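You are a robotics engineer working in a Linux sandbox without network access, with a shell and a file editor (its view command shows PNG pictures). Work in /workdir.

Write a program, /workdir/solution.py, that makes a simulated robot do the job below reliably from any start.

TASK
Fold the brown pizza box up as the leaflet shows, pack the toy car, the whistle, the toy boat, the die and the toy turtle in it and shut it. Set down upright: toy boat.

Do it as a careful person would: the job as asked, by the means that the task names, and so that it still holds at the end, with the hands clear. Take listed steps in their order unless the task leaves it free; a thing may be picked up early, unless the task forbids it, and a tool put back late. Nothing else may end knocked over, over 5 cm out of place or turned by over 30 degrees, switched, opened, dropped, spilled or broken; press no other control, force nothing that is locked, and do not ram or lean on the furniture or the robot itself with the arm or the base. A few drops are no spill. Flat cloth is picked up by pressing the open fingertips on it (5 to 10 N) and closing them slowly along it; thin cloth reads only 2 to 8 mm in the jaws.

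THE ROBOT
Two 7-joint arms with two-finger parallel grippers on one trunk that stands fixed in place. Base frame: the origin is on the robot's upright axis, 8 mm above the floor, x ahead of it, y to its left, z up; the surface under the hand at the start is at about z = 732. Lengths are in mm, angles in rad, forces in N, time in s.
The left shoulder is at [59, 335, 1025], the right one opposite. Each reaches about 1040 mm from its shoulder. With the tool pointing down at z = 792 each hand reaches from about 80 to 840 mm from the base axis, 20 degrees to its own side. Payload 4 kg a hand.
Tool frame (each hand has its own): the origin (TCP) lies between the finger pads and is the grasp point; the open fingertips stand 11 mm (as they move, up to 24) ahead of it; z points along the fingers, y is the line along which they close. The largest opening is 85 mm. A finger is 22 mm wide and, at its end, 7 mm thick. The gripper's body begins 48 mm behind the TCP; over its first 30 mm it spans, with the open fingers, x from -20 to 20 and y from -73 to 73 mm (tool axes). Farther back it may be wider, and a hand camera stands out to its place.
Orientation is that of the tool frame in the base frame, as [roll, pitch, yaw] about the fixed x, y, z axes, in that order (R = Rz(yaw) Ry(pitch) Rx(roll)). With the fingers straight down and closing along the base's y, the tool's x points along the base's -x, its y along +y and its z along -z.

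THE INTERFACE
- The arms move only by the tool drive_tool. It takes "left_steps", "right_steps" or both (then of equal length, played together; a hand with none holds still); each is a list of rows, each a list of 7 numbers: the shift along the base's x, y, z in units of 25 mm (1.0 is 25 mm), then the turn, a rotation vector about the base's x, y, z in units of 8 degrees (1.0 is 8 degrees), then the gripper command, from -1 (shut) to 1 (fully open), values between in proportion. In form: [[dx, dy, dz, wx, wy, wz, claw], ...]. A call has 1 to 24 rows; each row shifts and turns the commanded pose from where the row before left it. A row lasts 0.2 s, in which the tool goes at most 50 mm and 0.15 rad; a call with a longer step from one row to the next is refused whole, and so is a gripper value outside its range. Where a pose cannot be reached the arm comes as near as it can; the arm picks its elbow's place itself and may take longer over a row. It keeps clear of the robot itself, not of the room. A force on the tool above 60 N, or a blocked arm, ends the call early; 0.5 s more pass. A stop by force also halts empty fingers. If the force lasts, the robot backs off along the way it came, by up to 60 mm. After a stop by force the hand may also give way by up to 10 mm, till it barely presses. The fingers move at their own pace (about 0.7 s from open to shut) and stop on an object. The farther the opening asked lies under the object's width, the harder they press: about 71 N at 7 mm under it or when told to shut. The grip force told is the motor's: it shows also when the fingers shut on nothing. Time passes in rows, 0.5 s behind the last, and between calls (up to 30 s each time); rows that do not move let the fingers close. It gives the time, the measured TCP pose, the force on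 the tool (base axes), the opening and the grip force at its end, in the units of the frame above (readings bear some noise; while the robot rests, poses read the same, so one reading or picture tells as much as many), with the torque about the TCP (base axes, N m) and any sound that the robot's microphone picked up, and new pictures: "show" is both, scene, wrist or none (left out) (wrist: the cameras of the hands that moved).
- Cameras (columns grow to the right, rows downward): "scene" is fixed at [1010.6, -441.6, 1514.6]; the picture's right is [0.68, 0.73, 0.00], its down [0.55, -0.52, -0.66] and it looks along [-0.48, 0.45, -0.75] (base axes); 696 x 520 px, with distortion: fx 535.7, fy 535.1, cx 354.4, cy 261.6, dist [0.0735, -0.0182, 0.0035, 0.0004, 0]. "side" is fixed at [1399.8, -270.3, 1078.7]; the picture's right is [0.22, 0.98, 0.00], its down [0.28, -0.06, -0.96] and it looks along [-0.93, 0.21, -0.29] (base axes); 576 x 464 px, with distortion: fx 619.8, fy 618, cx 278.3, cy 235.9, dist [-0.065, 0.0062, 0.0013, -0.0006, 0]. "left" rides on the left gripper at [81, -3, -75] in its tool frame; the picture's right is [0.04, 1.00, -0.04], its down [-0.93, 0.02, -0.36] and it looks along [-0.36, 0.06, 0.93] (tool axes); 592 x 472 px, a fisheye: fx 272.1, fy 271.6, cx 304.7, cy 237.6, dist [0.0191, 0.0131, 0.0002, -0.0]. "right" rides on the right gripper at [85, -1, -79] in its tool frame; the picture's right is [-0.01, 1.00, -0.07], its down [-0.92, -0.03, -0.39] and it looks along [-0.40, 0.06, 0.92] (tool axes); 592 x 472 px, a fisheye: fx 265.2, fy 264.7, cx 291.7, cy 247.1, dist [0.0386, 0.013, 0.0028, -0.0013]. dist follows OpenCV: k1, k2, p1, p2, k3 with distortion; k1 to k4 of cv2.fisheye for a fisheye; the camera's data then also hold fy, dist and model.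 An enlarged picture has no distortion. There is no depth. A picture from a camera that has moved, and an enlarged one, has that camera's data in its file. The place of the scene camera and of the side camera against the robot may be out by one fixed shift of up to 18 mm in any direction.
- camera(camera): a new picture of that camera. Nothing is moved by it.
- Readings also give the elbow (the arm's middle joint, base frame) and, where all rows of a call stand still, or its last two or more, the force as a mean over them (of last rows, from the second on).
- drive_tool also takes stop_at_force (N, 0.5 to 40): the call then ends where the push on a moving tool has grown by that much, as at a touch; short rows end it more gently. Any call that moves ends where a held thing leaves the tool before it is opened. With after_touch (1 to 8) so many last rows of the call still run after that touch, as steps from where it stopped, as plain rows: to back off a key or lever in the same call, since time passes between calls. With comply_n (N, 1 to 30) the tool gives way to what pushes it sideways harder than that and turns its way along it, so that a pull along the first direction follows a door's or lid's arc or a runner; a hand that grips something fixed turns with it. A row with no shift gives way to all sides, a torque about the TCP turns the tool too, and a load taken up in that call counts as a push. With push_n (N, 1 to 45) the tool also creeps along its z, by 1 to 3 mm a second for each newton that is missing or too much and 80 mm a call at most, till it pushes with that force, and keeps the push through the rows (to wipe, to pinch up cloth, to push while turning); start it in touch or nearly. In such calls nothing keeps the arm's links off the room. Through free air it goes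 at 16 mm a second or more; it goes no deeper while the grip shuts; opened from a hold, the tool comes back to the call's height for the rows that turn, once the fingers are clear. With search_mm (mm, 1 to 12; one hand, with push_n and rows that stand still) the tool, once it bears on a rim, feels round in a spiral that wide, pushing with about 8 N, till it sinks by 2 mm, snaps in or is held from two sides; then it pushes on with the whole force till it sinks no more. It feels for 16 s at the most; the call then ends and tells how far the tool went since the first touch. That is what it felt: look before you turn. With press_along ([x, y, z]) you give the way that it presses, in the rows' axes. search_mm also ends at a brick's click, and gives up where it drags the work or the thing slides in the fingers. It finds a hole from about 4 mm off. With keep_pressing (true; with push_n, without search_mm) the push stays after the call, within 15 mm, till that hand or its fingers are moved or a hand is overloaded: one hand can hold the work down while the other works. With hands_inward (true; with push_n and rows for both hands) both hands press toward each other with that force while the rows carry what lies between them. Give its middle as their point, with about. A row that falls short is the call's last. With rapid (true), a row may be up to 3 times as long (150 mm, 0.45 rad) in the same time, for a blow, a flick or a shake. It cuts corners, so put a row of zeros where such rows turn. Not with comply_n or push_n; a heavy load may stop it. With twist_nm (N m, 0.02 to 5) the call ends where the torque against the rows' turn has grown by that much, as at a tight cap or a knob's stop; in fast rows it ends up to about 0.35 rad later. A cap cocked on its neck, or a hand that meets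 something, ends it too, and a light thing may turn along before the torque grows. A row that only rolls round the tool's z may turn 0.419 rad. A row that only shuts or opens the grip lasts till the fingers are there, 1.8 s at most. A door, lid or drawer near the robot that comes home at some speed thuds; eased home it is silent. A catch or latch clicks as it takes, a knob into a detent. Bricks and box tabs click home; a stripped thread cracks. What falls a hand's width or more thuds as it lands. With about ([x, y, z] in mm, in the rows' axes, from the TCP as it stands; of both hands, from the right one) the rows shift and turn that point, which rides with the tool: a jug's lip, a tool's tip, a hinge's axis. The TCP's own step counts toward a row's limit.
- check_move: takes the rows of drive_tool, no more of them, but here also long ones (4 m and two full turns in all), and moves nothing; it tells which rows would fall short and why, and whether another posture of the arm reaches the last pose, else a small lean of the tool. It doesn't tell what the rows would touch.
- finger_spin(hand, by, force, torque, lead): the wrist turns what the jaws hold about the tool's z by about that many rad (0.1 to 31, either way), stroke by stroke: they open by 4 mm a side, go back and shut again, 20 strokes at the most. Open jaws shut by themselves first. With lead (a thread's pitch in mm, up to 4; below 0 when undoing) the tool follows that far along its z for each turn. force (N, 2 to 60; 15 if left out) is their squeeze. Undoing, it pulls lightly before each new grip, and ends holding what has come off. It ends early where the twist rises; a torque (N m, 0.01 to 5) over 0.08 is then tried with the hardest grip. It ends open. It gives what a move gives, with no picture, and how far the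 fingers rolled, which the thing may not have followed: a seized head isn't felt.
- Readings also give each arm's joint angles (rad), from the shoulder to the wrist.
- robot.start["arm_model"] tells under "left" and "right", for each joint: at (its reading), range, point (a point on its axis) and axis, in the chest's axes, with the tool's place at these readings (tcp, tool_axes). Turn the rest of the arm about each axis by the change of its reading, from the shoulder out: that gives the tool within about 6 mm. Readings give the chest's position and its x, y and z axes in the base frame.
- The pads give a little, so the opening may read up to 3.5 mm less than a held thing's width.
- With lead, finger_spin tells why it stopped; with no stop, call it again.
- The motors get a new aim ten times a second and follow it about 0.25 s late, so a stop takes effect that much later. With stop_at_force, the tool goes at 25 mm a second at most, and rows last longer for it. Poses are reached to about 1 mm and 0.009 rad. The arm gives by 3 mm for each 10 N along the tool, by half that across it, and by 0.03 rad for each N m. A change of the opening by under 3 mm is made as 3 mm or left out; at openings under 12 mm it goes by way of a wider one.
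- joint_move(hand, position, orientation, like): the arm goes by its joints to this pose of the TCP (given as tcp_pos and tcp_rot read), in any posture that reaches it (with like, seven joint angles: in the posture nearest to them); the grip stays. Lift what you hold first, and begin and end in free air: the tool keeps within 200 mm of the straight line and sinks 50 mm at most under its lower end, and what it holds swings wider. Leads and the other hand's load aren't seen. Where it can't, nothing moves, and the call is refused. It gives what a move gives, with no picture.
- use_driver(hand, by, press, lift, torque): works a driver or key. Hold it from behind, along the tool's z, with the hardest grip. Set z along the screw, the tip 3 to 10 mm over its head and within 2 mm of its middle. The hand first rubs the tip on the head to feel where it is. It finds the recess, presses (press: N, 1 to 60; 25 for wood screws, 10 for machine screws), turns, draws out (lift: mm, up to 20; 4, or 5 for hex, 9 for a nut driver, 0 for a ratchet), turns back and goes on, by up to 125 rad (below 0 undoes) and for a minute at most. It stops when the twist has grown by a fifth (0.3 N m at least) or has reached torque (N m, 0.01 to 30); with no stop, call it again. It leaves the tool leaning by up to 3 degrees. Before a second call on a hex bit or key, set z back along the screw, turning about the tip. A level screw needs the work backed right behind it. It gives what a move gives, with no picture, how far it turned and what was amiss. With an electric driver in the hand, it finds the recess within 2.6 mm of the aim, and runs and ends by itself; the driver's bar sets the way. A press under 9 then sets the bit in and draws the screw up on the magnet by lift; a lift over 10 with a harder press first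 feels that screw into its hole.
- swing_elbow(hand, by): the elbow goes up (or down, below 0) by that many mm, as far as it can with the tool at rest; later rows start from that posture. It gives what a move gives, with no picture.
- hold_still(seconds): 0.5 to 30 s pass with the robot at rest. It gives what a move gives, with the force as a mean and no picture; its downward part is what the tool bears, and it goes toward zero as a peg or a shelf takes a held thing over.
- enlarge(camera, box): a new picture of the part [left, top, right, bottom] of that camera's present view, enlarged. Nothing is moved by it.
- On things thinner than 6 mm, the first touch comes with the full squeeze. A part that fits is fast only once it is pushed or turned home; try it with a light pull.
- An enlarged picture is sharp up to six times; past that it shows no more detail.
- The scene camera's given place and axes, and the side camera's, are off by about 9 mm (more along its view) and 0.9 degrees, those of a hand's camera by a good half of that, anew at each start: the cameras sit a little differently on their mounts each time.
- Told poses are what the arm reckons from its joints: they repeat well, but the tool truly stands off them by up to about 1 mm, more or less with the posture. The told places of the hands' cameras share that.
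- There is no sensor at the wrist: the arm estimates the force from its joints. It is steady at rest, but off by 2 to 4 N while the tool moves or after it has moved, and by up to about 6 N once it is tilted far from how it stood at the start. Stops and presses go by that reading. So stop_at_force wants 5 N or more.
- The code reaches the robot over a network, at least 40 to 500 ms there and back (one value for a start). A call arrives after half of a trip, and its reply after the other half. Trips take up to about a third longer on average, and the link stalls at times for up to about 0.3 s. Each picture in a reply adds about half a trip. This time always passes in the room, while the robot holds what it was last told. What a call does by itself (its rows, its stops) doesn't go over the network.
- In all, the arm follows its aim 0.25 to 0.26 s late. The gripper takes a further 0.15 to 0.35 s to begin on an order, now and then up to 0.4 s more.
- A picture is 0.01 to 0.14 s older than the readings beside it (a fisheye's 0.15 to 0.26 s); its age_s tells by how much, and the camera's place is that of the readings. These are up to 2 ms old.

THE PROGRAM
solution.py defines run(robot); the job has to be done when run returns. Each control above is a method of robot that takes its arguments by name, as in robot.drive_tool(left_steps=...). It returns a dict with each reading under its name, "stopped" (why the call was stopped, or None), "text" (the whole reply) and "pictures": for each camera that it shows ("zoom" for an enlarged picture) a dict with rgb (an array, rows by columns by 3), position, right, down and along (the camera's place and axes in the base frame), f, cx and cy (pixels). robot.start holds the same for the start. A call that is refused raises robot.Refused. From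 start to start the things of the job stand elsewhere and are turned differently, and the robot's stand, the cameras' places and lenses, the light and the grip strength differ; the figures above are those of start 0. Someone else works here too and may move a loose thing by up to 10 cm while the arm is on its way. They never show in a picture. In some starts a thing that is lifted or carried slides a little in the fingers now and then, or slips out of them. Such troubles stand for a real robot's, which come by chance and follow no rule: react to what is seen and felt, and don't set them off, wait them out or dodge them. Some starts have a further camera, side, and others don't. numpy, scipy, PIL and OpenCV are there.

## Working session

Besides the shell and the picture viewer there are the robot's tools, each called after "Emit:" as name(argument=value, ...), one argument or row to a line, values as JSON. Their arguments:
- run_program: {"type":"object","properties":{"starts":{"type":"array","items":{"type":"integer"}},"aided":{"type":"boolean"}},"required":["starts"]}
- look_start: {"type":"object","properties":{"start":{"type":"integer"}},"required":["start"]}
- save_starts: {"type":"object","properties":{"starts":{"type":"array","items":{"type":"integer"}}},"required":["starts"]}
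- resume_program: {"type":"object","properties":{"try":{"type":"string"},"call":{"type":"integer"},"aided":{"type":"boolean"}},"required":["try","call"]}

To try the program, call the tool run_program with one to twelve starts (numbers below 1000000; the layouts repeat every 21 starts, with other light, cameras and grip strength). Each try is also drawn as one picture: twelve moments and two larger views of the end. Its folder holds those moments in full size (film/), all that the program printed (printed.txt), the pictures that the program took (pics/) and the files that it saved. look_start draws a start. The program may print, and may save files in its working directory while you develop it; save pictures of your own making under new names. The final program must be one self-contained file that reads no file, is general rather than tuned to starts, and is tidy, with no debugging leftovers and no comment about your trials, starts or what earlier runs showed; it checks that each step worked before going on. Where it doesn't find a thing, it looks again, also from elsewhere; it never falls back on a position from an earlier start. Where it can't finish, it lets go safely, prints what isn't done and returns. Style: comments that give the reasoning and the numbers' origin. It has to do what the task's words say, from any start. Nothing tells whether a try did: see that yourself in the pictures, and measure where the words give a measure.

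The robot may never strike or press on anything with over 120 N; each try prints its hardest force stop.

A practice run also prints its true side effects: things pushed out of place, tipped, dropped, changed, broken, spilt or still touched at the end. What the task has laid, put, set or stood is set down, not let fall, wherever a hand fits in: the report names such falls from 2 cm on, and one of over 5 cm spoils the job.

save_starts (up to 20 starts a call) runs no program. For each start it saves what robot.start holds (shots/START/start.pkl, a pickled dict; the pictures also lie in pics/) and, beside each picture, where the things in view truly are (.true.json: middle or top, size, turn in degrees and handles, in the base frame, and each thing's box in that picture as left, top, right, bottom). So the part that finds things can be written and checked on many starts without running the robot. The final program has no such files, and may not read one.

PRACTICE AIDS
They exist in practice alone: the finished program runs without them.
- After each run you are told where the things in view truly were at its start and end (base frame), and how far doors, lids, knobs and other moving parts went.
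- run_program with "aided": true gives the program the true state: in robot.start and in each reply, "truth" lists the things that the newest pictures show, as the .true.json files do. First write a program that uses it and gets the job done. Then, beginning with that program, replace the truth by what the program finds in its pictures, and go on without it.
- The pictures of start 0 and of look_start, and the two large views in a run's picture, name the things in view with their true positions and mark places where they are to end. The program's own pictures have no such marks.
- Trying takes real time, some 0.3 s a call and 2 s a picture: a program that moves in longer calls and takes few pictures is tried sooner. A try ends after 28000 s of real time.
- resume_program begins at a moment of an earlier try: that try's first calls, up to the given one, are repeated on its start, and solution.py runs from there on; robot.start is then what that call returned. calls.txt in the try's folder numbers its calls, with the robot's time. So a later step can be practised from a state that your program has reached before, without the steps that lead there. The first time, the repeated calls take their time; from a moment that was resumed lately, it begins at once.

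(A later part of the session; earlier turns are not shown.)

```bash
cd /workdir && cat dev/src/a_head.py dev/src/b_box.py dev/src/c_arms.py
```

```text
"""Fold the pizza box as its leaflet shows, pack five toys in it and shut it.

The order is the leaflet's: sides, ears, front wall, inner wall, back wall, wings and
flap, then the toys, then the lid. One hand always holds the light box while the other
folds. Card springs back by nearly half, so each crease is bent well past square.

The box is followed by fitting a jointed model of it to the edges in the pictures. That
gives its place before each step and the angles of its creases after it.

Lengths are in mm and angles in degrees, but for the joints' (rad).
"""
import contextlib
import itertools
import re

import cv2
import numpy as np
from scipy.spatial.transform import Rotation

X, Y, Z = np.eye(3)
HANDS = ('left', 'right')
OTHER = {'left': 'right', 'right': 'left'}


class Failed(Exception):
    """A step did not work, or cannot be done safely."""


class NoWay(Failed):
    """An arm has no clear way to where it is wanted."""


def vec(*numbers):
    return np.array(numbers, float)


def unit(v):
    return v / np.linalg.norm(v)


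def cos_sin(degrees):
    return np.cos(np.radians(degrees)), np.sin(np.radians(degrees))


def turn(axis, degrees):
    """The matrix that turns about an axis."""
    return Rotation.from_rotvec(unit(axis) * np.radians(degrees)).as_matrix()


def towards(start, end, degrees):
    """The direction that lies so many degrees from one unit vector to a second, square one."""
    c, s = cos_sin(degrees)
    return c * start + s * end


def heading(way):
    return np.degrees(np.arctan2(way[1], way[0]))


def wrapped(degrees):
    return (degrees + 180) % 360 - 180


class Blocks:
    """Cuboids to keep clear of, each given as (middle, axes in columns, half sizes)."""

    def __init__(self, blocks):
        self.middles, self.axes, self.halves = (np.array(part, float) for part in zip(*blocks))

    def local(self, points):
        return (points - self.middles[:, None]) @ self.axes

    def distance(self, points):
        outside = np.maximum(0, abs(self.local(points)) - self.halves[:, None])
        return np.linalg.norm(outside, axis=2).min(axis=0)

    def hide(self, points, eye):
        """For each flat block and each point, whether the block lies between point and eye."""
        start, end = self.local(points), self.local(eye[None])
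        part = start[..., 2:] / (start - end)[..., 2:]
        return (abs(part[..., 0] - 0.5) < 0.5) & (
            abs(start + part * (end - start)) < self.halves[:, None]).all(axis=2)


# ---------------------------------------------------------------------------------------
# The box. Its frame lies on the table under the middle of its base: x across, y to the
# lid, z up. The figures are measured on the die-cut blank.

CARD = 3.0          # thickness; the creases turn about the card's middle
HALF = 81.5         # from the middle to each of the base's four creases
SIDE_EDGE = 122.7   # from the middle to a flat side's outer edge
WALL = 41.2         # a wall, from its crease to its top
EAR = 78.0          # from the middle to the ears' creases
RIM = 6.8           # the strip between front wall and inner wall
FRONT = -78.0       # the middle of the finished double front wall
LID = 153.3         # from the lid's crease to the flap's
WING = 77.0         # from the middle to a wing's crease


def mirrored(outline):
    return [(-x, y) for x, y in reversed(outline)]


def whole(right_half):
    return right_half + mirrored(right_half)


def cut_blank():
    """Each panel: its parent, a point on its crease, the way out from there, its outline."""
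    panels = {
        'base': (None, None, None, whole([(HALF, -HALF), (HALF, HALF)])),
        'front': ('base', -HALF * Y, -Y, whole([(83, -122.6), (83, -HALF)])),
        'rim': ('front', -122.6 * Y, -Y, whole([(78.5, -129.4), (78.5, -122.6)])),
        'inner': ('rim', -129.4 * Y, -Y, whole([(28, -167.4), (29, -170.4), (61, -170.4), (62, -167.4),
                                                (76, -167.4), (78.5, -129.4)])),
        'back': ('base', HALF * Y, Y, whole([(HALF, HALF), (HALF, 122.8)])),
        'lid': ('back', 122.8 * Y, Y, whole([(WING, 122.8), (WING, 276.1)])),
        'flap': ('lid', 276.1 * Y, Y, whole([(72, 276.1), (61, 308.4)])),
    }
    pairs = {
        'side': ('base', HALF * X, X, [(HALF, -EAR), (SIDE_EDGE, -EAR), (SIDE_EDGE, EAR), (HALF, EAR)]),
        'front ear': ('side', -EAR * Y, -Y, [(84.5, -EAR), (84.5, -130.4), (110.5, -130.4),
                                             (120.6, -110.4), (120.6, -EAR)]),
        'back ear': ('side', EAR * Y, Y, [(120.6, EAR), (120.6, 107.6), (110.5, 127.6),
                                          (84.5, 127.6), (84.5, EAR)]),
        'wing': ('lid', WING * X, X, [(WING, 129.5), (84, 131), (92, 137), (100, 147.5),
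                                      (110, 166), (110, 256.5), (WING, 270)]),
    }
    for (name, (parent, crease, out, outline)), side in itertools.product(pairs.items(), (1, -1)):
        flip = vec(side, 1, 1)
        panels[name, side] = ((parent, side) if parent in pairs else parent, crease * flip,
                              out * flip, outline if side > 0 else mirrored(outline))
    return panels


PANELS = cut_blank()


class Box:
    """Where the box stands and how far each crease is folded (0 is flat)."""

    def __init__(self, origin, yaw, folds=None):
        self.origin, self.yaw = np.array(origin, float), yaw
        self.axes = turn(Z, yaw)
        self.x, self.y = self.axes[:, 0], self.axes[:, 1]
        self.folds = dict(folds or dict.fromkeys(PANELS, 0.0))

    def __call__(self, x, y, z):
        return self.origin + self.axes @ (x, y, z)

    def local(self, point):
        return (point - self.origin) @ self.axes

    def shift_to(self, other):
        """How far the walls have to move, at most, to stand like the other box's."""
        return np.linalg.norm(other.origin - self.origin) + HALF * np.linalg.norm(other.x - self.x)

    def over_base(self, point):
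        return abs(self.local(point)[:2]).max() < HALF

    def floor_under(self, point):
        return vec(*point[:2], self.origin[2] + CARD * self.over_base(point))

    def frames(self):
        """For each panel, the turn and shift that take it from the flat blank into the room."""
        frames = {'base': (self.axes, self.origin)}
        for name, (parent, crease, out, _) in PANELS.items():
            if parent:
                axes, shift = frames[parent]
                fold, pivot = turn(np.cross(out, Z), self.folds[name]), crease + CARD / 2 * Z
                frames[name] = axes @ fold, shift + axes @ (pivot - fold @ pivot)
        return frames

    def blocks(self):
        blocks = []
        for name, (axes, shift) in self.frames().items():
            low, high = np.min(PANELS[name][3], axis=0), np.max(PANELS[name][3], axis=0)
            blocks.append((shift + axes @ vec(*(low + high), CARD) / 2, axes,
                           vec(*(high - low), CARD) / 2))
        return blocks


def oblong(x0, x1, y0, y1, *heights):
    return list(itertools.product((x0, x1), (y0, y1), heights))


def disc(x, y, radius, *heights):
    return [(x + radius * c, y + radius * s, z) for c, s in map(cos_sin, range(0, 360, 30)) for z in heights]


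# Each toy in the task's order: its length, width and height, good to some percent; two weighted
# sums of red, green and blue that are both positive only for its hue; and its coloured parts.
TOYS = {
    'toy car': ((48, 28, 22), ((0, -1, 1), (-1.6, 1.3, 0.3)),
                [oblong(-24, 24, -11.5, 11.5, 4, 13) + oblong(-14, 6, -10, 10, 22)]),
    'whistle': ((51, 25, 18), ((1, -1.7, 0.7), (1, 0.5, -1.5)),
                [disc(-13, 0, 12.5, 0, 18), oblong(-13, 25.5, 5.5, 12.5, 1, 17)]),
    'toy boat': ((49, 25, 28), ((-1.3, 2.3, -1), (2, -1, -1)),
                 [oblong(-24.5, 0, -12.5, 12.5, 3, 12) + disc(8, 0, 12.5, 3, 12) + [(24.5, 0, 12)],
                  oblong(-18, 2, -8, 8, 12, 21)]),
    'die': ((24, 24, 24), ((-0.4, -0.9, 1.3), (2, -1.7, -0.3)), [oblong(-11.5, 11.5, -11.5, 11.5, 1, 23)]),
    'toy turtle': ((44, 30, 20), ((-1, 1, 0), (0, 1, -1)),
                   [disc(-5, 0, 15, 4, 10) + disc(-5, 0, 7, 20), disc(16, 0, 5.5, 5, 11)]
                   + [disc(x, y, 4, 1, 5) for x in (7, -16) for y in (11.5, -11.5)]),
}


class Toy:
    def __init__(self, name, foot, yaw):
        self.name, self.foot, self.yaw = name, foot, yaw
        self.size = vec(*TOYS[name][0])

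    def half_extent(self, yaw):
        """How far it reaches from its middle, along x and y of axes turned by the yaw."""
        return (abs(turn(Z, self.yaw - yaw)) @ self.size)[:2] / 2

    def shift_to(self, other):
        """How far off a finger aimed at this toy would meet the other. Its ends count alike."""
        alike = 4 if self.name == 'die' else 2
        return np.linalg.norm(other.foot - self.foot) + abs(wrapped(alike * (other.yaw - self.yaw))) / alike / 4

    def gripped(self, axes):
        """The toy once pads with these tool axes have turned it square to them."""
        return Toy(self.name, self.foot, self.yaw + wrapped(4 * (heading(axes[:, 1]) - self.yaw)) / 4)

    def block(self):
        return self.foot + Z * self.size[2] / 2, turn(Z, self.yaw), self.size / 2


def leaflet_block(foot, yaw):
    """The leaflet, 420 by 328, leans back on a stand at 54 degrees from the middle of its foot."""
    axes = turn(Z, yaw) @ turn(X, 54)
    return foot + 164 * axes[:, 1], axes, vec(210, 164, 0)


# ---------------------------------------------------------------------------------------
# The arms. A pose is (point between the fingertips, tool axes, opening).

DOWN = np.diag([-1.0, 1, -1])   # the tool's axes with the fingers straight down

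# Balls that cover gripper, camera and wrist (tool x, y, z, radius), and balls that cover
# the arm (weights of shoulder, elbow and wrist, radius).
HAND_BALLS = vec((0, 40, -55, 32), (0, -40, -55, 32), (0, 0, -95, 46), (0, 0, -145, 48),
                 (0, 0, -195, 48), (0, 0, -250, 55), (-50, 0, -135, 36), (85, 0, -85, 28),
                 (55, 25, -150, 28), (55, -25, -150, 28))
ARM_BALLS = vec((0, 0, 1, 62), (0, .2, .8, 52), (0, .4, .6, 48), (0, .6, .4, 50),
                (0, .8, .2, 55), (.25, .75, 0, 60), (.5, .5, 0, 55), (0, 1, 0, 72))
RADII = np.r_[HAND_BALLS[:, 3], ARM_BALLS[:, 3]]
WRIST = 309   # from the TCP back to the middle of the wrist

# A route's margin is its least gap in mm, or its least way to a joint's limit in 0.01 rad.
# The arm model is good to about 6 mm; more than 20 is not worth searching for.
LEAST_MARGIN, GOOD_MARGIN = 4, 20


def tip_ahead(opening):
    """How far the fingertips stand ahead of the TCP: they swing on links 57 mm long."""
    return np.sqrt(57.15 ** 2 - (opening / 2 - 5.3) ** 2) - 32.8


def upright(camera):
    """Tool axes with the fingers down and the camera on the given side."""
    return np.stack([camera, np.cross(camera, Z), -Z], axis=1)


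def leaned(axes, way, degrees):
    """These tool axes with the hand's body leaned over that way."""
    return turn(np.cross(Z, way), degrees) @ axes


def coming_from(back, camera):
    """Tool axes with the hand's body that way from the tips, and the camera near that side."""
    x = unit(camera - back * (camera @ back))
    return np.stack([x, np.cross(x, back), -back], axis=1)


def tilt_and_yaw(axes):
    normal = np.cross(axes[:, 2], Z)
    sine = np.linalg.norm(normal)
    tilt = normal / max(sine, 1e-9) * np.arctan2(sine, -axes[2, 2])
    level = Rotation.from_rotvec(-tilt).as_matrix() @ axes @ DOWN
    return tilt, heading(level[:, 0])


def shifted(pose, shift):
    return pose[0] + shift, pose[1], pose[2]


def opened(pose, opening):
    return pose[0], pose[1], opening


def rows_along(start, way, step=40, turn_step=0.14, long_way=False):
    """Cut a way into rows of (TCP, axes, opening). Tilt and yaw are blended apart, so a hand
    that turns round never leans more than at either end."""
    rows = []
    for (tip0, axes0, gap0), (tip1, axes1, gap1) in zip([start] + way, way):
        (tilt0, yaw0), (tilt1, yaw1) = tilt_and_yaw(axes0), tilt_and_yaw(axes1)
        spin = wrapped(yaw1 - yaw0)
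        if long_way and abs(spin) > 1:
            spin -= 360 * np.sign(spin)
        angle = (1.05 * np.hypot(np.linalg.norm(tilt1 - tilt0), np.radians(spin))
                 + 0.3 * np.linalg.norm(np.cross(tilt0, tilt1)))
        count = int(max(1, np.ceil(np.linalg.norm(tip1 - tip0) / step - 1e-6),
                        np.ceil(angle / turn_step)))
        for part in np.arange(1, count + 1) / count:
            axes = (Rotation.from_rotvec(tilt0 + (tilt1 - tilt0) * part).as_matrix()
                    @ turn(Z, yaw0 + spin * part) @ DOWN)
            gap = gap0 + (gap1 - gap0) * part
            rows.append((tip0 + (tip1 - tip0) * part - axes[:, 2] * tip_ahead(gap), axes, gap))
    return rows


def finger_points(opening):
    """Points along the gripper's edges, in the tool frame. The pads are 38 long, 22 wide and
    7.5 thick; behind them the links spread to the gripper's body."""
    back = np.arange(0, 105, 8)
    wide = np.interp(back, (38, 48), (11, 19))
    outer = opening / 2 + np.interp(back, (32, 48, 72, 100), (7.5, 22, 48 - opening / 4, 63 - opening / 2.6))
    return np.vstack([np.stack([x * wide, y * across, tip_ahead(opening) - back], axis=1)
                      for x in (1, -1) for y in (1, -1)
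                      for across in (outer, np.full(len(back), opening / 2))])


class Chain:
    """One arm's joints, to try a route out before the arm goes along it."""

    def __init__(self, model, chest, chest_axes):
        to_base = np.array(chest_axes)
        self.rest, self.limits = np.array(model['at']), np.array(model['range'])
        self.points = model['point'] @ to_base + chest
        self.spins = np.array([unit(axis) for axis in model['axis'] @ to_base])
        self.crosses = [np.cross(np.eye(3), spin) for spin in self.spins]
        self.tcp, self.tool = model['tcp'] @ to_base + chest, (model['tool_axes'] @ to_base).T
        self.shoulder = self.points[1]

    def forward(self, joints):
        """TCP, tool axes, and each joint's point and axis."""
        axes, shift = np.eye(3), np.zeros(3)
        points, spins = np.empty((7, 3)), np.empty((7, 3))
        for i, (angle, cross) in enumerate(zip(joints - self.rest, self.crosses)):
            points[i], spins[i] = axes @ self.points[i] + shift, axes @ self.spins[i]
            axes = axes + axes @ (np.sin(angle) * cross + (1 - np.cos(angle)) * cross @ cross)
            shift = points[i] - axes @ self.points[i]
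        return axes @ self.tcp + shift, axes @ self.tool, points, spins

    def step(self, joints, tcp, tool):
        """The joints after a row, and their margin. The robot moves them as little as it can."""
        for _ in range(3):
            at, axes, points, spins = self.forward(joints)
            jacobian = np.vstack([np.cross(spins, at - points).T / 1000, spins.T])
            miss = np.r_[(tcp - at) / 1000, Rotation.from_matrix(tool @ axes.T).as_rotvec()]
            joints = joints + jacobian.T @ np.linalg.solve(
                jacobian @ jacobian.T + 1e-4 * np.eye(6), miss)
            if np.linalg.norm(miss) < 0.01:
                break
        if np.linalg.norm(miss[:3]) > 0.02:
            return joints, -100
        return joints, 100 * min(min(joints - self.limits[:, 0]), min(self.limits[:, 1] - joints))

    def swing(self, joints, third):
        """Postures, 0.35 rad apart, that swing the elbow round with the tool at rest till the
        third joint reads so much. None if a limit is in the way."""
        tcp, tool = self.forward(joints)[:2]
        postures = [joints]
        for _ in range(80):
            if abs(joints[2] - third) < 0.03:
                return postures[1:] + ([] if joints is postures[-1] else [joints])
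            push = np.clip(2 * (third - joints[2]), -0.3, 0.3)
            joints, margin = self.step(joints + push * np.eye(7)[2], tcp, tool)
            if margin < 3:
                break
            if abs(joints - postures[-1]).max() > 0.35:
                postures.append(joints)
        return None

    def balls(self, joints):
        tcp, tool, points, _ = self.forward(joints)
        return np.vstack([tcp + HAND_BALLS[:, :3] @ tool.T, ARM_BALLS[:, :3] @ points[[1, 3, 5]]])


class Arms:
    """Moves the hands. Rows count from the commanded pose, which lies deeper than the measured
    one while a hand presses, so that pose is kept here."""

    def __init__(self, robot):
        self.robot, self.reading, self.clicks = robot, robot.start, 0
        self.chains = {hand: Chain(robot.start['arm_model'][hand], robot.start['chest position'],
                                   robot.start['chest axes']) for hand in HANDS}
        self.told = {hand: (*self.measured(hand), min(85, self.opening(hand))) for hand in HANDS}
        self.leaflet = None
        self.left_needs = None   # a y that the right elbow is to stay right of, for the left arm's sake

    def take(self, reply):
        self.reading = reply
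        self.clicks += sum(line.count('click') for line in reply['text'].split('\n')
                           if line.startswith('heard'))

    def measured(self, hand):
        return (vec(*self.reading[hand + '_tcp_pos']),
                Rotation.from_euler('xyz', self.reading[hand + '_tcp_rot']).as_matrix())

    def opening(self, hand):
        return self.reading[hand + '_opening']

    def joints(self, hand):
        return vec(*self.reading[hand + '_joint angles'])

    def force(self, hand):
        return vec(*self.reading[hand + '_contact_force'])

    def tip(self, hand):
        tcp, axes = self.measured(hand)
        return tcp + axes[:, 2] * tip_ahead(self.opening(hand))

    def pose(self, hand):
        tcp, axes, opening = self.told[hand]
        return tcp + axes[:, 2] * tip_ahead(opening), axes, opening

    def balls(self, hand):
        return self.chains[hand].balls(self.joints(hand))

    def wait(self, seconds):
        self.take(self.robot.hold_still(seconds=seconds))

    def steps(self, hand, rows, carrying=False):
        """Rows as drive_tool wants them, none longer than it allows. A hand that carries is told
        to shut, whatever opening its poses have."""
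        steps = []
        for tcp, axes, opening in rows:
            was_at, was_turned, _ = self.told[hand]
            shift, spin = tcp - was_at, Rotation.from_matrix(axes @ was_turned.T).as_rotvec()
            shift = shift / max(1, np.linalg.norm(shift) / 49.5)
            spin = spin / max(1, np.linalg.norm(spin) / 0.148)
            steps.append(np.r_[shift / 25, np.degrees(spin) / 8,
                               -1 if carrying else np.clip(opening / 42.5 - 1, -1, 1)].tolist())
            self.told[hand] = (was_at + shift, Rotation.from_rotvec(spin).as_matrix() @ was_turned,
                               opening)
        return steps

    def play(self, hand, rows, carrying=False, **feel):
        """Go through the rows. Returns whether a touch that was asked for ended them."""
        other, press = OTHER[hand], None
        while rows:
            steps = {hand + '_steps': self.steps(hand, rows[:24], carrying)}
            if press:
                steps[other + '_steps'] = self.steps(other, [press] * len(rows[:24]))
            self.take(self.robot.drive_tool(**steps, **feel))
            why, text = self.reading['stopped'], self.reading['text']
            if 'out of reach' in text or 'leant' in text:
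                why = 'it cannot get there'
            if not why:
                rows, press = rows[24:], None
                continue
            # Any stop takes both hands' commanded poses back to where they are.
            press = self.told[other]
            self.told = {h: (*self.measured(h), self.told[h][2]) for h in HANDS}
            if feel and 'force' in why:
                return True
            if carrying or 'left the tool' not in why:
                raise Failed(f'the {hand} hand was stopped: {why}')
            # Card that was only pushed has left the fingers: go on, with the other's press.
            rows = rows[max(1, int(re.search(r'row (\d+)', text).group(1)) - 1):]
        return False

    def follow(self, hand, way, step=40, **how):
        return self.play(hand, rows_along(self.pose(hand), list(way), step), **how)

    def shift(self, hand, shift, step=40, **how):
        return self.follow(hand, [shifted(self.pose(hand), shift)], step, **how)

    def grip(self, hand, opening):
        """Move the fingers with their tips staying level, and give the opening they get to."""
        self.follow(hand, [opened(self.pose(hand), opening)] * 2)
        return self.opening(hand)

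    def hand_margin(self, hand, rows, things, carrying=False):
        """The part of the margin that needs no joints. Arm straight and arm folded, the wrist
        is 735 and 243 from the shoulder. Things on the table are known better than the arm's
        shape, so a gap to them counts 2.5 times. A toy that is carried reaches 26 from the tips."""
        margin = GOOD_MARGIN
        for tcp, axes, opening in rows:
            reach = np.linalg.norm(tcp - WRIST * axes[:, 2] - self.chains[hand].shoulder)
            balls, radii = tcp + HAND_BALLS[:, :3] @ axes.T, HAND_BALLS[:, 3]
            margin = min(margin, 735 - reach, reach - 243, *(self.leaflet.distance(balls) - radii))
            if things:
                fingers = tcp + finger_points(opening) @ axes.T
                margin = min(margin, 2.5 * things.distance(fingers).min(),
                             2.5 * (things.distance(balls) - radii)[2:].min())
            if carrying:
                margin = min(margin, 2.5 * (things.distance(tcp[None] + 24 * axes[:, 2])[0] - 26))
            if margin < LEAST_MARGIN:
                break
        return margin

    def fits(self, hand, poses, things):
        rows = [(tip - axes[:, 2] * tip_ahead(opening), axes, opening) for tip, axes, opening in poses]
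        return self.hand_margin(hand, rows, None) > 15 and self.hand_margin(hand, rows, things) > 7

    def arm_margin(self, hand, joints, rows, floor):
        """The margin of the joints, to the other arm and to the leaflet. The elbow is kept above
        the shoulder, where there is no furniture. Gives up under the floor."""
        chain, others, margin = self.chains[hand], self.balls(OTHER[hand]), GOOD_MARGIN
        for tcp, axes, _ in rows:
            joints, to_limit = chain.step(joints, tcp, axes)
            balls = chain.balls(joints)
            apart = np.linalg.norm(balls[:, None] - others, axis=2) - RADII - RADII[:, None]
            margin = min(margin, to_limit, apart.min(), *(self.leaflet.distance(balls) - RADII),
                         (balls[-1, 2] - chain.shoulder[2] - 25) / 4)
            if margin < floor:
                break
        # For what comes next, the elbow had better not end up hanging over towards the other
        # arm, nor the forearm twisted far round.
        inwards = unit(np.cross(Z, balls[len(HAND_BALLS)] - chain.shoulder)) * (1 if hand == 'right' else -1)
        hanging, twisted = ((balls[-1] - chain.shoulder) @ inwards - 50) / 40, 6 * (abs(joints[4]) - 1.6)
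        if hand == 'right' and self.left_needs is not None:
            hanging = max(hanging, (balls[-1, 1] - self.left_needs) / 3)
        return min(margin, GOOD_MARGIN - max(0, hanging) - max(0, twisted))

    def travels(self, hand, goal, things, carrying):
        """For either way of turning, the best of a straight way to the goal and some that rise at
        their ends, as (rows, margin, cost)."""
        ends = self.pose(hand), goal
        low = min(tip[2] for tip, _, _ in ends)
        for long_way in (False, True):
            found = []
            for rises in ((), (50, 50), (110, 110), (180, 180), (150, 50), (50, 150)):
                way = [shifted(end, Z * max(0, low + rise - end[0][2])) for end, rise in zip(ends, rises)]
                rows = rows_along(ends[0], way + [goal], long_way=long_way)
                margin = self.hand_margin(hand, rows, things, carrying)
                found.append((rows, margin, 2 * long_way + sum(rises) / 200))
                if margin >= GOOD_MARGIN:
                    break
            yield max(found, key=lambda travel: travel[1] - travel[2])

    def prepare(self, hand, routes, things, touching=True, carrying=False):
        """Choose among routes, each a list of legs, each a list of poses; go to the first pose of
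        the best and return its legs. Earlier routes are preferred. The way there keeps clear of
        the things, and so does a route that is not meant to touch them."""
        chain, joints = self.chains[hand], self.joints(hand)
        swings = [[]] + list(filter(None, (chain.swing(joints, j) for j in (0, .4, -.4, .8, -.8))))
        best, best_score, rank = None, -np.inf, -1
        for legs in routes:
            first, *rest = itertools.chain(*legs)
            work = rows_along(first, [first] + rest, 60 if touching else 15, 0.25)
            work_margin = self.hand_margin(hand, work, None if touching else things)
            if work_margin < LEAST_MARGIN:
                continue
            rank += 1
            dislike = 3 * np.sqrt(rank)
            if GOOD_MARGIN - dislike <= best_score:
                break
            if work_margin - dislike <= best_score:
                continue
            for (rows, travel_margin, cost), (k, swing) in itertools.product(
                    self.travels(hand, first, things, carrying), enumerate(swings)):
                cost += dislike + k / 3
                floor, margin = max(LEAST_MARGIN, best_score + cost), min(work_margin, travel_margin)
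                if margin > floor:
                    margin = min(margin, self.arm_margin(hand, ([joints] + swing)[-1], rows + work, floor))
                if margin > floor:
                    best, best_score = (legs, rows, swing), margin - cost
        if not best:
            raise NoWay(f'the {hand} hand has no clear way')
        legs, rows, swing = best
        tcp, axes, _ = self.told[hand]
        for posture in swing:
            self.take(self.robot.joint_move(
                hand=hand, position=tcp.tolist(), like=posture.tolist(),
                orientation=Rotation.from_matrix(axes).as_euler('xyz').tolist()))
        self.play(hand, rows, carrying)
        self.score = best_score, rank, len(rows), len(swing)  #DEV
        return legs
```

```bash
cd /workdir && cat dev/src/d_eyes.py
```

```text
# ---------------------------------------------------------------------------------------
# The eyes.

def outline_samples(outline, spacing=6):
    """Points along an outline that runs anticlockwise, and its direction at each."""
    points, ways = [], []
    for a, b in zip(outline, outline[1:] + outline[:1]):
        a, b = vec(*a, CARD / 2), vec(*b, CARD / 2)
        count = int(np.linalg.norm(b - a) / spacing)
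        points += [a + (b - a) * (k + 0.5) / count for k in range(count)]
        ways += [unit(b - a)] * count
    return np.array(points), np.array(ways)


SAMPLES = {name: outline_samples(panel[3]) for name, panel in PANELS.items()}
OWNERS = np.repeat(np.arange(len(PANELS)), [len(points) for points, _ in SAMPLES.values()])
FOREIGN = np.arange(len(PANELS))[:, None] != OWNERS   # for each panel, the other panels' points


def box_edges(frames, eye=None):
    """The outlines of those faces that look towards the eye: points, and directions that run
    anticlockwise as seen from there. With no eye, the outlines in the card's middle."""
    points, ways = [], []
    for name, (axes, shift) in frames.items():
        facing = 0 if eye is None else np.sign((eye - shift) @ axes[:, 2] - CARD / 2)
        points.append((SAMPLES[name][0] + facing * CARD / 2 * Z) @ axes.T + shift)
        ways.append((facing or 1) * SAMPLES[name][1] @ axes.T)
    return np.vstack(points), np.vstack(ways)


def box_normals(frames):
    return np.array([axes[:, 2] for axes, _ in frames.values()])[OWNERS]


def free_edges(box):
    """Which outline points are edges: cuts and folded creases, where no card goes straight on."""
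    frames, blocks = box.frames(), Blocks(box.blocks())
    points, ways = box_edges(frames)
    beyond = blocks.local(points + 4 * np.cross(ways, box_normals(frames)))
    return ~((abs(beyond) < blocks.halves[:, None]).all(axis=2) & FOREIGN).any(axis=0)


class Picture:
    """A picture with its camera. The camera's mount holds how far it truly sits off its told
    place: a shift and a rotation vector in degrees, both in its own axes."""

    def __init__(self, camera, data, arms, mounts):
        self.camera, self.data, self.mounts = camera, data, mounts
        # In logarithms, an edge is as strong in the shade as in the light.
        self.logs = cv2.GaussianBlur(np.log(data['rgb'].astype(np.float32) + 20), (0, 0), 0.8)
        self.robot = np.zeros(self.logs.shape[:2], np.uint8)
        for hand in HANDS:
            self.mask_arm(arms, hand)
        self.grains, self.dark = {}, None

    def mask_arm(self, arms, hand):
        tcp, axes = arms.measured(hand)
        fingers = finger_points(arms.opening(hand) + 0.2)
        parts = [tcp + fingers[(fingers[:, 1] * side > 0) & (abs(fingers[:, 2] - z) < 20)] @ axes.T
                 for side in (1, -1) for z in (10, -15, -40, -65)]
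        if hand != self.camera:
            ball = np.array([unit(vec(*way)) for way in itertools.product((-1, 0, 1), repeat=3) if any(way)])
            parts += [middle + 1.15 * radius * ball for middle, radius in zip(arms.balls(hand), RADII)]
        for part in parts:
            if (part.mean(axis=0) - self.eye) @ self.data['along'] > 0:
                hull = cv2.convexHull(np.clip(self.project(part), -3000, 3000).astype(np.int32))
                cv2.fillConvexPoly(self.robot, hull, 1)

    def place(self):
        told = np.stack([self.data[axis] for axis in ('right', 'down', 'along')], axis=1)
        mount = self.mounts[self.camera]
        return (self.data['position'] + told @ mount[:3],
                told @ Rotation.from_rotvec(np.radians(mount[3:])).as_matrix())

    @property
    def eye(self):
        return self.place()[0]

    def project(self, points):
        eye, axes = self.place()
        data, (x, y, z) = self.data, np.moveaxis((points - eye) @ axes, -1, 0)
        if data.get('model') == 'fisheye':
            radius = np.hypot(x, y) + 1e-9
            angle = np.arctan2(radius, z)
            x, y = np.array([x, y]) * angle * np.polyval([*data['dist'][::-1], 1], angle ** 2) / radius
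        else:
            x, y = np.clip(np.array([x, y]) / np.maximum(z, 1), -1.2, 1.2)
            k1, k2, p1, p2, k3 = data.get('dist', np.zeros(5))
            r2 = x * x + y * y
            swell = np.polyval([k3, k2, k1, 1], r2) + 2 * (p1 * y + p2 * x)
            x, y = x * swell + p2 * r2, y * swell + p1 * r2
        return np.stack([data['f'] * x + data['cx'], data.get('fy', data['f']) * y + data['cy']], axis=-1)

    def edges(self, points, ways):
        """The pixels of outline points, and the way out of their face there."""
        pixels = self.project(points)
        along = self.project(points + ways) - pixels
        return pixels, along[..., ::-1] * (-1, 1) / (np.linalg.norm(along, axis=-1, keepdims=True) + 1e-9)

    @staticmethod
    def sample(image, pixels, outside=0):
        return cv2.remap(image, pixels.astype(np.float32), None, cv2.INTER_LINEAR, borderValue=outside)

    def faces(self, box):
        """Which of the box's outline points are edges that no card hides."""
        points, _ = box_edges(box.frames(), self.eye)
        return free_edges(box) & ~(Blocks(box.blocks()).hide(points, self.eye) & FOREIGN).any(axis=0)

    def shows(self, box):
        """Which of those are in the picture, and not behind the robot."""
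        pixels = self.project(box_edges(box.frames(), self.eye)[0])
        return self.faces(box) & (self.sample(self.robot, pixels[None], outside=1)[0] == 0)

    def from_above(self, places, box):
        """The picture redrawn on a level grid of places, and where it has them in plain sight."""
        pixels = self.project(places)
        return (self.sample(self.data['rgb'], pixels),
                (self.sample(self.robot, pixels, outside=1) == 0) & ~self.behind_card(places, box))

    def behind_card(self, places, box):
        hidden = Blocks(box.blocks()).hide(places.reshape(-1, 3), self.eye)
        return hidden.any(axis=0).reshape(places.shape[:2])

    def grain(self, blur):
        """Which way the picture's edges run, as cosine and sine of twice their normal's angle, and
        blurred by so many pixels. Steps in brightness of under a tenth hardly count."""
        logs = cv2.GaussianBlur(self.logs, (0, 0), 0.1 + blur / 2)
        dx, dy = (cv2.Sobel(logs, cv2.CV_32F, *order, scale=np.hypot(0.8, blur / 2) / 8)
                  for order in ((1, 0), (0, 1)))
        strength = (dx * dx + dy * dy).sum(axis=2, keepdims=True) + 0.044 ** 2
        grain = np.dstack([(dx * dx - dy * dy).sum(axis=2), 2 * (dx * dy).sum(axis=2)]) / strength
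        return cv2.GaussianBlur(grain * (self.robot[..., None] == 0), (0, 0), 0.1 + 0.8 * blur)

    def match(self, points, ways, blur=0):
        """For each outline point, how well the picture's grain runs along it: 1 on a clear edge,
        0 on average elsewhere. A blur (mm) lets edges count that lie about so far off."""
        pixels, normals = self.edges(points, ways)
        if blur not in self.grains:
            self.grains[blur] = self.grain(blur * self.data['f'] / np.linalg.norm(points.mean(axis=(0, 1)) - self.eye))
        grain, (x, y) = self.sample(self.grains[blur], pixels), np.moveaxis(normals, -1, 0)
        return grain[..., 0] * (x * x - y * y) + grain[..., 1] * 2 * x * y

    def fluted(self, points, ways):
        """For each outline point, how plainly the dark dashes of a cut edge's flutes pass by it."""
        if self.dark is None:
            scale = self.data['f'] / np.linalg.norm(points.mean(axis=0) - self.eye)
            patch = cv2.getStructuringElement(cv2.MORPH_ELLIPSE, (2 * int(1 + 2.5 * scale) + 1,) * 2)
            dips = cv2.morphologyEx(self.logs.mean(axis=2), cv2.MORPH_BLACKHAT, patch)
            self.dark = cv2.GaussianBlur(dips ** 2 / (dips ** 2 + 0.2 ** 2), (0, 0), 0.8 * scale)
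        along = np.linspace(-4, 4, 7)[:, None, None]
        return np.ptp(self.sample(self.dark, self.project(points + along * ways)), axis=0)

    def nearest_edges(self, points, ways, reach):
        """For each outline point, the pixel of the picture's edge within reach (mm), and a normal
        as long as that edge is to be trusted. Card is mostly lighter than what lies beyond it:
        the table, or its own dark flutes."""
        pixels, normals = self.edges(points, ways)
        scale = np.maximum(1, self.data['f'] / np.linalg.norm(points - self.eye, axis=1, keepdims=True))
        parts, out = np.linspace(-1, 1, 33), (normals * scale)[:, None]
        places = pixels[:, None] + out * reach * parts[:, None]
        fall = self.sample(self.logs, places - out / 2) - self.sample(self.logs, places + out / 2)
        strength = np.linalg.norm(fall, axis=2) * np.where(fall.sum(axis=2) > 0, 1, 0.4)
        peak = (strength > np.roll(strength, 1, axis=1)) & (strength >= np.roll(strength, -1, axis=1))
        trust = (peak & (abs(parts) < 1)) * strength ** 2 / (strength ** 2 + 0.08 ** 2)
        best = np.arange(len(points)), np.argmax(trust * np.exp(-parts ** 2), axis=1)
        return places[best], normals / scale * (trust / (1 + 4 * parts ** 2))[best][:, None]


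def search(sights, middle, reach, step, turns):
    """Try outlines at every shift within reach and every turn about their middle. The sights
    are (picture, points, ways). Gives the best shift and turn."""
    steps = np.arange(-reach, reach + 1, step)
    shifts = np.array(list(itertools.product(steps, steps, [0])), float)
    scores = []
    for spin in turns:
        about = turn(Z, spin).T
        scores.append(sum(picture.match((points - middle) @ about + middle + shifts[:, None],
                                        ways @ about, step / 2).sum(axis=1) for picture, points, ways in sights))
    best_turn, best_shift = np.unravel_index(np.argmax(scores), np.shape(scores))
    return shifts[best_shift], turns[best_turn]


DEBUG = []  #DEV


def grid(middle, reach, step):
    steps = np.arange(-reach, reach + 1, step)
    return middle + steps[None, :, None] * X + steps[:, None, None] * Y


def purity(rgb, name):
    """How strongly each pixel has a toy's hue. The root keeps its shaded faces in."""
    return np.maximum(0, (np.sqrt(rgb + 10.0) @ np.transpose(TOYS[name][1])).min(axis=2)).astype(np.float32)


def widened(mask, by):
    patch = cv2.getStructuringElement(cv2.MORPH_ELLIPSE, (2 * by + 1,) * 2)
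    return cv2.dilate(mask.astype(np.uint8), patch) > 0


def cut_out(rgb, seen, card, name):
    """How much of each pixel belongs to the toy in the middle, and how strong its hue is.

    Table and card each have a little of some toys' hues; that is taken off. Blur mixes the toy's
    rim with this ground, and glare pales its top. So the hue only gives the toy's core. Round
    that, what counts is how far a colour is off the ground's, in any shade.
    """
    hue, roots = purity(rgb, name), np.sqrt(rgb + 10.0)
    ground_hue, ground = np.zeros_like(hue), np.zeros_like(roots)
    for part in sorted(filter(np.any, (seen & card, seen & ~card)), key=lambda part: np.median(hue[part])):
        ground_hue[widened(part, 4)] = np.percentile(hue[part], 55)
        ground[widened(part, 4)] = unit(np.median(roots[part], axis=0))
    hue = cv2.GaussianBlur((hue - ground_hue) * seen, (0, 0), 1.5)
    strongest = cv2.GaussianBlur(hue, (0, 0), 2.5)[35:-35, 35:-35].max()
    if strongest < 0.4:
        return None, 0
    core = hue > 0.4 * strongest
    toy = np.median(roots[core], axis=0)
    apart = toy - ground * (ground @ toy)[..., None]
    share = np.maximum(3 * (roots * apart).sum(axis=2) / (apart @ toy + 1e-9), 4.5 * hue / strongest)
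    share = (np.clip(share - 0.7, 0, 1) * widened(core, 8) * seen).astype(np.float32)
    return cv2.morphologyEx(share, cv2.MORPH_CLOSE, np.ones((7, 7))) * seen, strongest


def match_toy(name, near, pictures, box):
    """Fit a toy's silhouette to its hue within 20 mm of a place. Gives how well the two overlap,
    from 0 to 1 and less for a faint hue, and the toy."""
    level, window, half = 10, 62, 42
    near = box.floor_under(near)
    places, sights, faint = grid(near + level * Z, window, 1), [], 0
    for picture in pictures:
        rgb, seen = picture.from_above(places, box)
        if seen[half:-half, half:-half].mean() > 0.4:
            ray = picture.eye - near
            card = picture.behind_card(picture.eye + (places - picture.eye) * (1 + (level + CARD) / ray[2]), box)
            coloured, strongest = cut_out(rgb, seen, card, name)
            faint = min(1, max(faint, strongest / 2.5))
            if strongest:
                sights.append((coloured, seen.astype(np.float32), ray / ray[2],
                               min(strongest, 2) * picture.data['f'] * ray[2] ** 2 / np.linalg.norm(ray) ** 3))
                DEBUG.append((rgb, coloured, strongest))  #DEV
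    best = 0, None
    for yaw in range(0, 360, 4) if sights else ():
        both = either = 1e-9
        for coloured, seen, slant, weight in sights:
            shape = np.zeros((2 * half + 1,) * 2, np.float32)
            for part in TOYS[name][2]:
                corners = part @ turn(Z, yaw).T
                flat = (corners - slant * (corners[:, 2:] - level))[:, :2] + half
                cv2.fillConvexPoly(shape, cv2.convexHull((8 * flat).astype(np.int32)), 1, shift=3)
            overlap, area = (cv2.matchTemplate(image, shape, cv2.TM_CCORR) for image in (coloured, seen))
            both += weight * overlap
            either += weight * np.maximum(400, area + coloured.sum() - overlap)
        _, score, _, at = cv2.minMaxLoc(faint * both / either)
        if score > best[0]:
            best = score, Toy(name, near + vec(*at, 0) - (window - half) * (X + Y), yaw)
    return best


def likely_spots(name, places, allowed, pictures, box):
    """The four allowed places, on a grid of 3 mm, with most of a toy's hue in a patch of its size."""
    views = [picture.from_above(places + 10 * Z, box) for picture in pictures]
    hue = sum(purity(rgb, name) * seen for rgb, seen in views) / np.maximum(1, sum(seen for _, seen in views))
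    blobs = (cv2.GaussianBlur(hue, (0, 0), 3) - 1.3 * cv2.GaussianBlur(hue, (0, 0), 9)) * allowed
    for _ in range(4):
        spot = places.reshape(-1, 3)[blobs.argmax()]
        blobs[np.linalg.norm(places - spot, axis=2) < 30] = -np.inf
        yield spot


class Eyes:
    """Keeps track of the box, the toys and the leaflet."""

    def __init__(self, robot, arms):
        self.robot, self.arms = robot, arms
        self.box, self.toys, self.mounts, self.whole_scene = None, {}, {}, None
        self.leaflet, self.leaflet_foot, self.leaflet_yaw = None, None, None
        self.calibrated = False
        self.views = {}   # pictures of the flat blank, each with where it has its edges

    def picture(self, camera, reply=None):
        reply = reply or self.robot.camera(camera=camera)
        return Picture(camera, *reply['pictures'].values(), self.arms, self.mounts)

    def close_up(self, middle, radius):
        """The scene camera's view, enlarged round a place."""
        scene = self.whole_scene
        size = vec(*scene.robot.shape[::-1])
        half = size * min(0.5, radius * scene.data['f'] / np.linalg.norm(middle - scene.eye) / size[0])
        pixel = np.clip(scene.project(middle), half, size - half)
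        frame = np.r_[pixel - half, pixel + half].astype(int).tolist()
        return self.picture('scene', self.robot.enlarge(camera='scene', box=frame))

    def pictures(self, middle, radius):
        """A close-up of a place, and what the hands see. The pause is for the cameras' lag."""
        self.arms.wait(0.5)
        return [self.close_up(middle, radius), *map(self.picture, HANDS)]

    def agreement(self, pictures):
        """How well the model's edges lie on those in the pictures: 0.5 to 0.9 if they do."""
        matches = []
        for picture in pictures:
            points, ways = box_edges(self.box.frames(), picture.eye)
            matches.extend(picture.match(points[None], ways)[0, picture.shows(self.box)])
        return sum(matches) / max(60, len(matches))

    def seek_box(self, pictures, reach, step, turns):
        box = self.box
        sights = [(picture, *(part[picture.faces(box)][::3] for part in box_edges(box.frames(), picture.eye)))
                  for picture in pictures]
        shift, spin = search(sights, box.origin, reach, step, turns)
        self.box = Box(box.origin + shift, box.yaw + spin, box.folds)

    def targets(self, picture, reach):
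        """Where a picture has the edges that it should show of the box, if any."""
        shown = picture.shows(self.box)
        points, ways = (part[shown] for part in box_edges(self.box.frames(), picture.eye))
        return [(picture, shown, *picture.nearest_edges(points, ways, reach))] if shown.any() else []

    def fit(self, pictures, reaches, folds=(), cameras=(), height=0.01):
        """Pull the model's edges onto the pictures' by least squares, taking edges from ever less
        far off (mm). The box's place is free, and so are the named folds and cameras' mounts, each
        within its spread; the cameras' spreads are the robot's data."""
        first, mounts = self.box, dict(self.mounts)
        spreads = np.concatenate([(30, 30, height, 10), [6] * len(folds), *(
            np.repeat((3, 0.35) if camera in HANDS else (12, 0.6), 3) for camera in cameras)])

        def change(by):
            by = by * spreads
            self.box = Box(first.origin + by[:3], first.yaw + by[3], first.folds)
            for name, degrees in zip(folds, by[4:]):
                self.box.folds[name] += degrees
            self.mounts.update(zip(cameras, by[4 + len(folds):].reshape(-1, 6)))
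            return self.box.frames()

        def misses(by):
            frames = change(by)
            return np.concatenate([by * reach] + [
                ((picture.project(box_edges(frames, picture.eye)[0][shown]) - goals) * pull).sum(axis=1)
                for picture, shown, goals, pull in targets])

        best = np.concatenate([np.zeros(4 + len(folds)), *(mounts[camera] for camera in cameras)]) / spreads
        for reach in reaches:
            change(best)
            targets = [target for picture in pictures
                       for target in self.views.get(picture) or self.targets(picture, reach)]
            miss = misses(best)
            slopes = [(misses(best + 0.001 * one) - miss) / 0.001 for one in np.eye(len(best))]
            best = best - np.linalg.lstsq(np.transpose(slopes), miss, rcond=None)[0]
        change(best)

    def find_blank(self, picture, guesses, *range_of_search):
        """Seek the flat blank round each guess, and say whether the best fit is a good one."""
        found = {}
        for self.box in guesses:
            self.seek_box([picture], *range_of_search)
            self.fit([picture], (16, 11, 7, 5, 3), height=10)
            found[self.agreement([picture])] = self.box
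        self.box = found[max(found)]
        self.fit([picture], (4, 3, 2), cameras=[picture.camera], height=10)
        return self.agreement([picture]) > 0.55

    def first_look(self):
        """Find the flat blank anywhere in front of the robot, and the leaflet to the left of it."""
        self.mounts = {camera: np.zeros(6) for camera in self.robot.start['pictures']}
        pictures = {camera: self.picture(camera) for camera in self.mounts}
        self.whole_scene, self.views, self.toys = pictures['scene'], {}, {}
        was, guesses = self.box, [Box(vec(560, -80, 735), yaw) for yaw in range(0, 360, 45)]
        if not any(self.find_blank(pictures[camera], guesses, 264, 12, np.arange(0, 45, 3.75))
                   for camera in ('scene', *HANDS)):
            self.box = was
            raise Failed('the flat box is not to be seen')
        self.find_leaflet(pictures.values(), self.box.origin + 240 * Y, 0, 192, 16, range(-24, 25, 3))

    def find_leaflet(self, pictures, foot, yaw, *range_of_search):
        axes = leaflet_block(foot, yaw)[1]
        points, ways = outline_samples(whole([(210, 0), (210, 328)]), 15)
        shift, spin = search([(picture, foot + points @ axes.T, ways @ axes.T) for picture in pictures],
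                             foot, *range_of_search)
        self.leaflet_foot, self.leaflet_yaw = foot + shift, yaw + spin
        self.leaflet = leaflet_block(foot + shift, yaw + spin)

    def keep_view(self, camera):
        """Take a view of the blank and find its edges, whatever that camera is off by."""
        self.arms.wait(0.5)
        view = self.picture(camera)
        guesses = [Box(self.box.origin + z * Z, self.box.yaw) for z in range(-30, 31, 15)]
        if not self.find_blank(view, guesses, 48, 8, range(-4, 5, 2)):
            raise Failed(f'the {camera} camera does not show the flat box')
        self.views[view] = self.targets(view, 2)

    def calibrate(self, table=None):
        """Fit blank and cameras to all kept views. The table's height is free till it has been felt."""
        if table:
            self.box.origin[2] = table
        self.fit(self.views, (2, 2, 2), cameras=('scene', *HANDS), height=0.01 if table else 20)
        self.scores = [self.agreement([view]) for view in self.views]  #DEV
        if min(self.agreement([view]) for view in self.views) < 0.45:
            raise Failed('the views of the flat box do not agree')
        self.find_leaflet(self.views, self.leaflet_foot * (1, 1, 0) + self.box.origin * Z, self.leaflet_yaw,
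                          42, 6, range(-4, 5))
        for name in TOYS:
            self.seek_toy(name, self.views)
        self.calibrated = table is not None

    def sweep(self, name, pictures):
        """Try a crease at all angles, and take the one that puts the edges beyond it on those in
        the pictures. A cut edge that faces a camera is best known by its flutes. A panel seen
        edge-on counts for little, as it falls in line with its own crease."""
        box, scores, beyond = self.box, {}, {name}
        expected, (_, crease, out, _) = box.folds[name], PANELS[name]
        for panel, (parent, *_) in PANELS.items():
            if parent in beyond:
                beyond.add(panel)
        moving = np.concatenate([((points - crease) @ out > 8) & (panel in beyond)
                                 for panel, (points, _) in SAMPLES.items()])
        if name == 'lid':   # the lines printed on it would pass for its front edge
            moving &= abs(box_edges(box.frames())[1] @ box.x) < 0.9
        for box.folds[name] in range(-12, 121, 2):
            frames = box.frames()
            (middles, ways), normals = box_edges(frames), box_normals(frames)
            score = -abs(box.folds[name] - expected) / 15
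            for picture in pictures:
                rays = (picture.eye - middles) / np.linalg.norm(picture.eye - middles, axis=1, keepdims=True)
                edges = picture.match(box_edges(frames, picture.eye)[0][None], ways, 2)[0]
                edges *= np.minimum(1, 4 * abs((rays * normals).sum(axis=1)))
                flutes = picture.fluted(middles, ways) * ((rays * np.cross(ways, normals)).sum(axis=1) > 0.1)
                score += (edges + 4 * flutes - 0.1)[moving & picture.shows(box)].sum()
            scores[score] = box.folds[name]
        box.folds[name] = scores[max(scores)]
        self.curve = scores  #DEV
        return max(scores)

    def measure_fold(self, name, pictures):
        """A lid that has been swung over has either sprung open with the back wall, or is held shut.
        Signs of the first count double, as the walls' tops alone look much like a shut lid's edges."""
        folds, found = self.box.folds, []
        for folds['back'], weight in ((44, 2), (88, 1)) if name == 'lid' else ((folds['back'], 1),):
            found.append((weight * self.sweep(name, pictures), folds['back'], folds[name]))
        _, folds['back'], folds[name] = max(found)

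    def move_box(self, was, box):
        """Take the box to stand at a new place, with the toys that were in it."""
        self.box = box
        for name, toy in self.toys.items():
            if was.over_base(toy.foot):
                self.toys[name] = Toy(name, box(*was.local(toy.foot)), toy.yaw + box.yaw - was.yaw)

    def look(self, expect=()):
        """Find the box again, and measure the creases of which new angles are expected. If it is
        not where it was left, it is sought as far round as someone may have moved it."""
        pictures, was, found = self.pictures(self.box(0, 60, 30), 290), self.box, {}
        raised = ['back'] if was.folds['back'] else []
        for moved in (False, True):
            self.box = Box(was.origin, was.yaw, was.folds | dict(expect))
            if moved:
                self.seek_box(pictures, 120, 8, range(-36, 37, 3))
            if raised:
                self.measure_fold('lid' if 'lid' in expect else 'back', pictures)
            self.seek_box(pictures, 9, 3, range(-3, 4))
            self.fit(pictures, (4, 3, 2, 2), raised)
            found[self.agreement(pictures)] = self.box
            if max(found) > 0.52:
                break
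        self.scores = list(found)  #DEV
        self.last = pictures  #DEV
        if max(found) < 0.35:
            self.box = was
            raise Failed('the box is not to be seen')
        self.move_box(was, found[max(found)])
        for name in expect:
            self.measure_fold(name, pictures)

    def seek_toy(self, name, pictures):
        """Look for a toy where it was, then as far round as someone may have moved it; or all over
        the table, which ends at the leaflet, if it has no place yet. Says whether it is seen."""
        was = self.toys.get(name)
        score, toy = match_toy(name, was.foot, pictures, self.box) if was else (0, None)
        if score < 0.7 or np.linalg.norm(toy.foot - was.foot) > 12:
            places = grid(was.foot, 150, 3) if was else grid(self.box.origin, 450, 3)
            spots = likely_spots(name, places, places[..., 1] < self.leaflet_foot[1] + 60, pictures, self.box)
            score, toy = max([(score, toy)] + [match_toy(name, spot, pictures, self.box) for spot in spots],
                             key=lambda match: match[0])
        self.scores = score  #DEV
        if score > 0.5:
            self.toys[name] = toy
        return score > 0.5

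    def find_toys(self, names):
        """Look for these toys, and give the names of those that are not seen."""
        feet = [self.toys[name].foot for name in names if name in self.toys] or [self.box.origin]
        radius = np.linalg.norm(np.ptp(feet, axis=0)) / 2 + (170 if set(names) <= set(self.toys) else 600)
        pictures = self.pictures((np.min(feet, axis=0) + np.max(feet, axis=0)) / 2, radius)
        return [name for name in names if not self.seek_toy(name, pictures)]

    def funnel(self):
        """Where the boat's red funnel is, from its foot: the place that is red from all sides."""
        boat = self.toys['toy boat']
        places = np.vstack([grid(boat.foot + z * Z, 26, 2) for z in range(4, 31, 2)])
        views = [picture.from_above(places, self.box) for picture in self.pictures(boat.foot, 130)]
        red = sum(seen * (np.minimum(purity(rgb, 'whistle'), 5) - 3) for rgb, seen in views)
        aboard = Blocks([boat.block()]).distance(places.reshape(-1, 3)) < 4
        return places.reshape(-1, 3)[aboard][np.argsort(red.ravel()[aboard])[-12:]].mean(axis=0) - boat.foot
```

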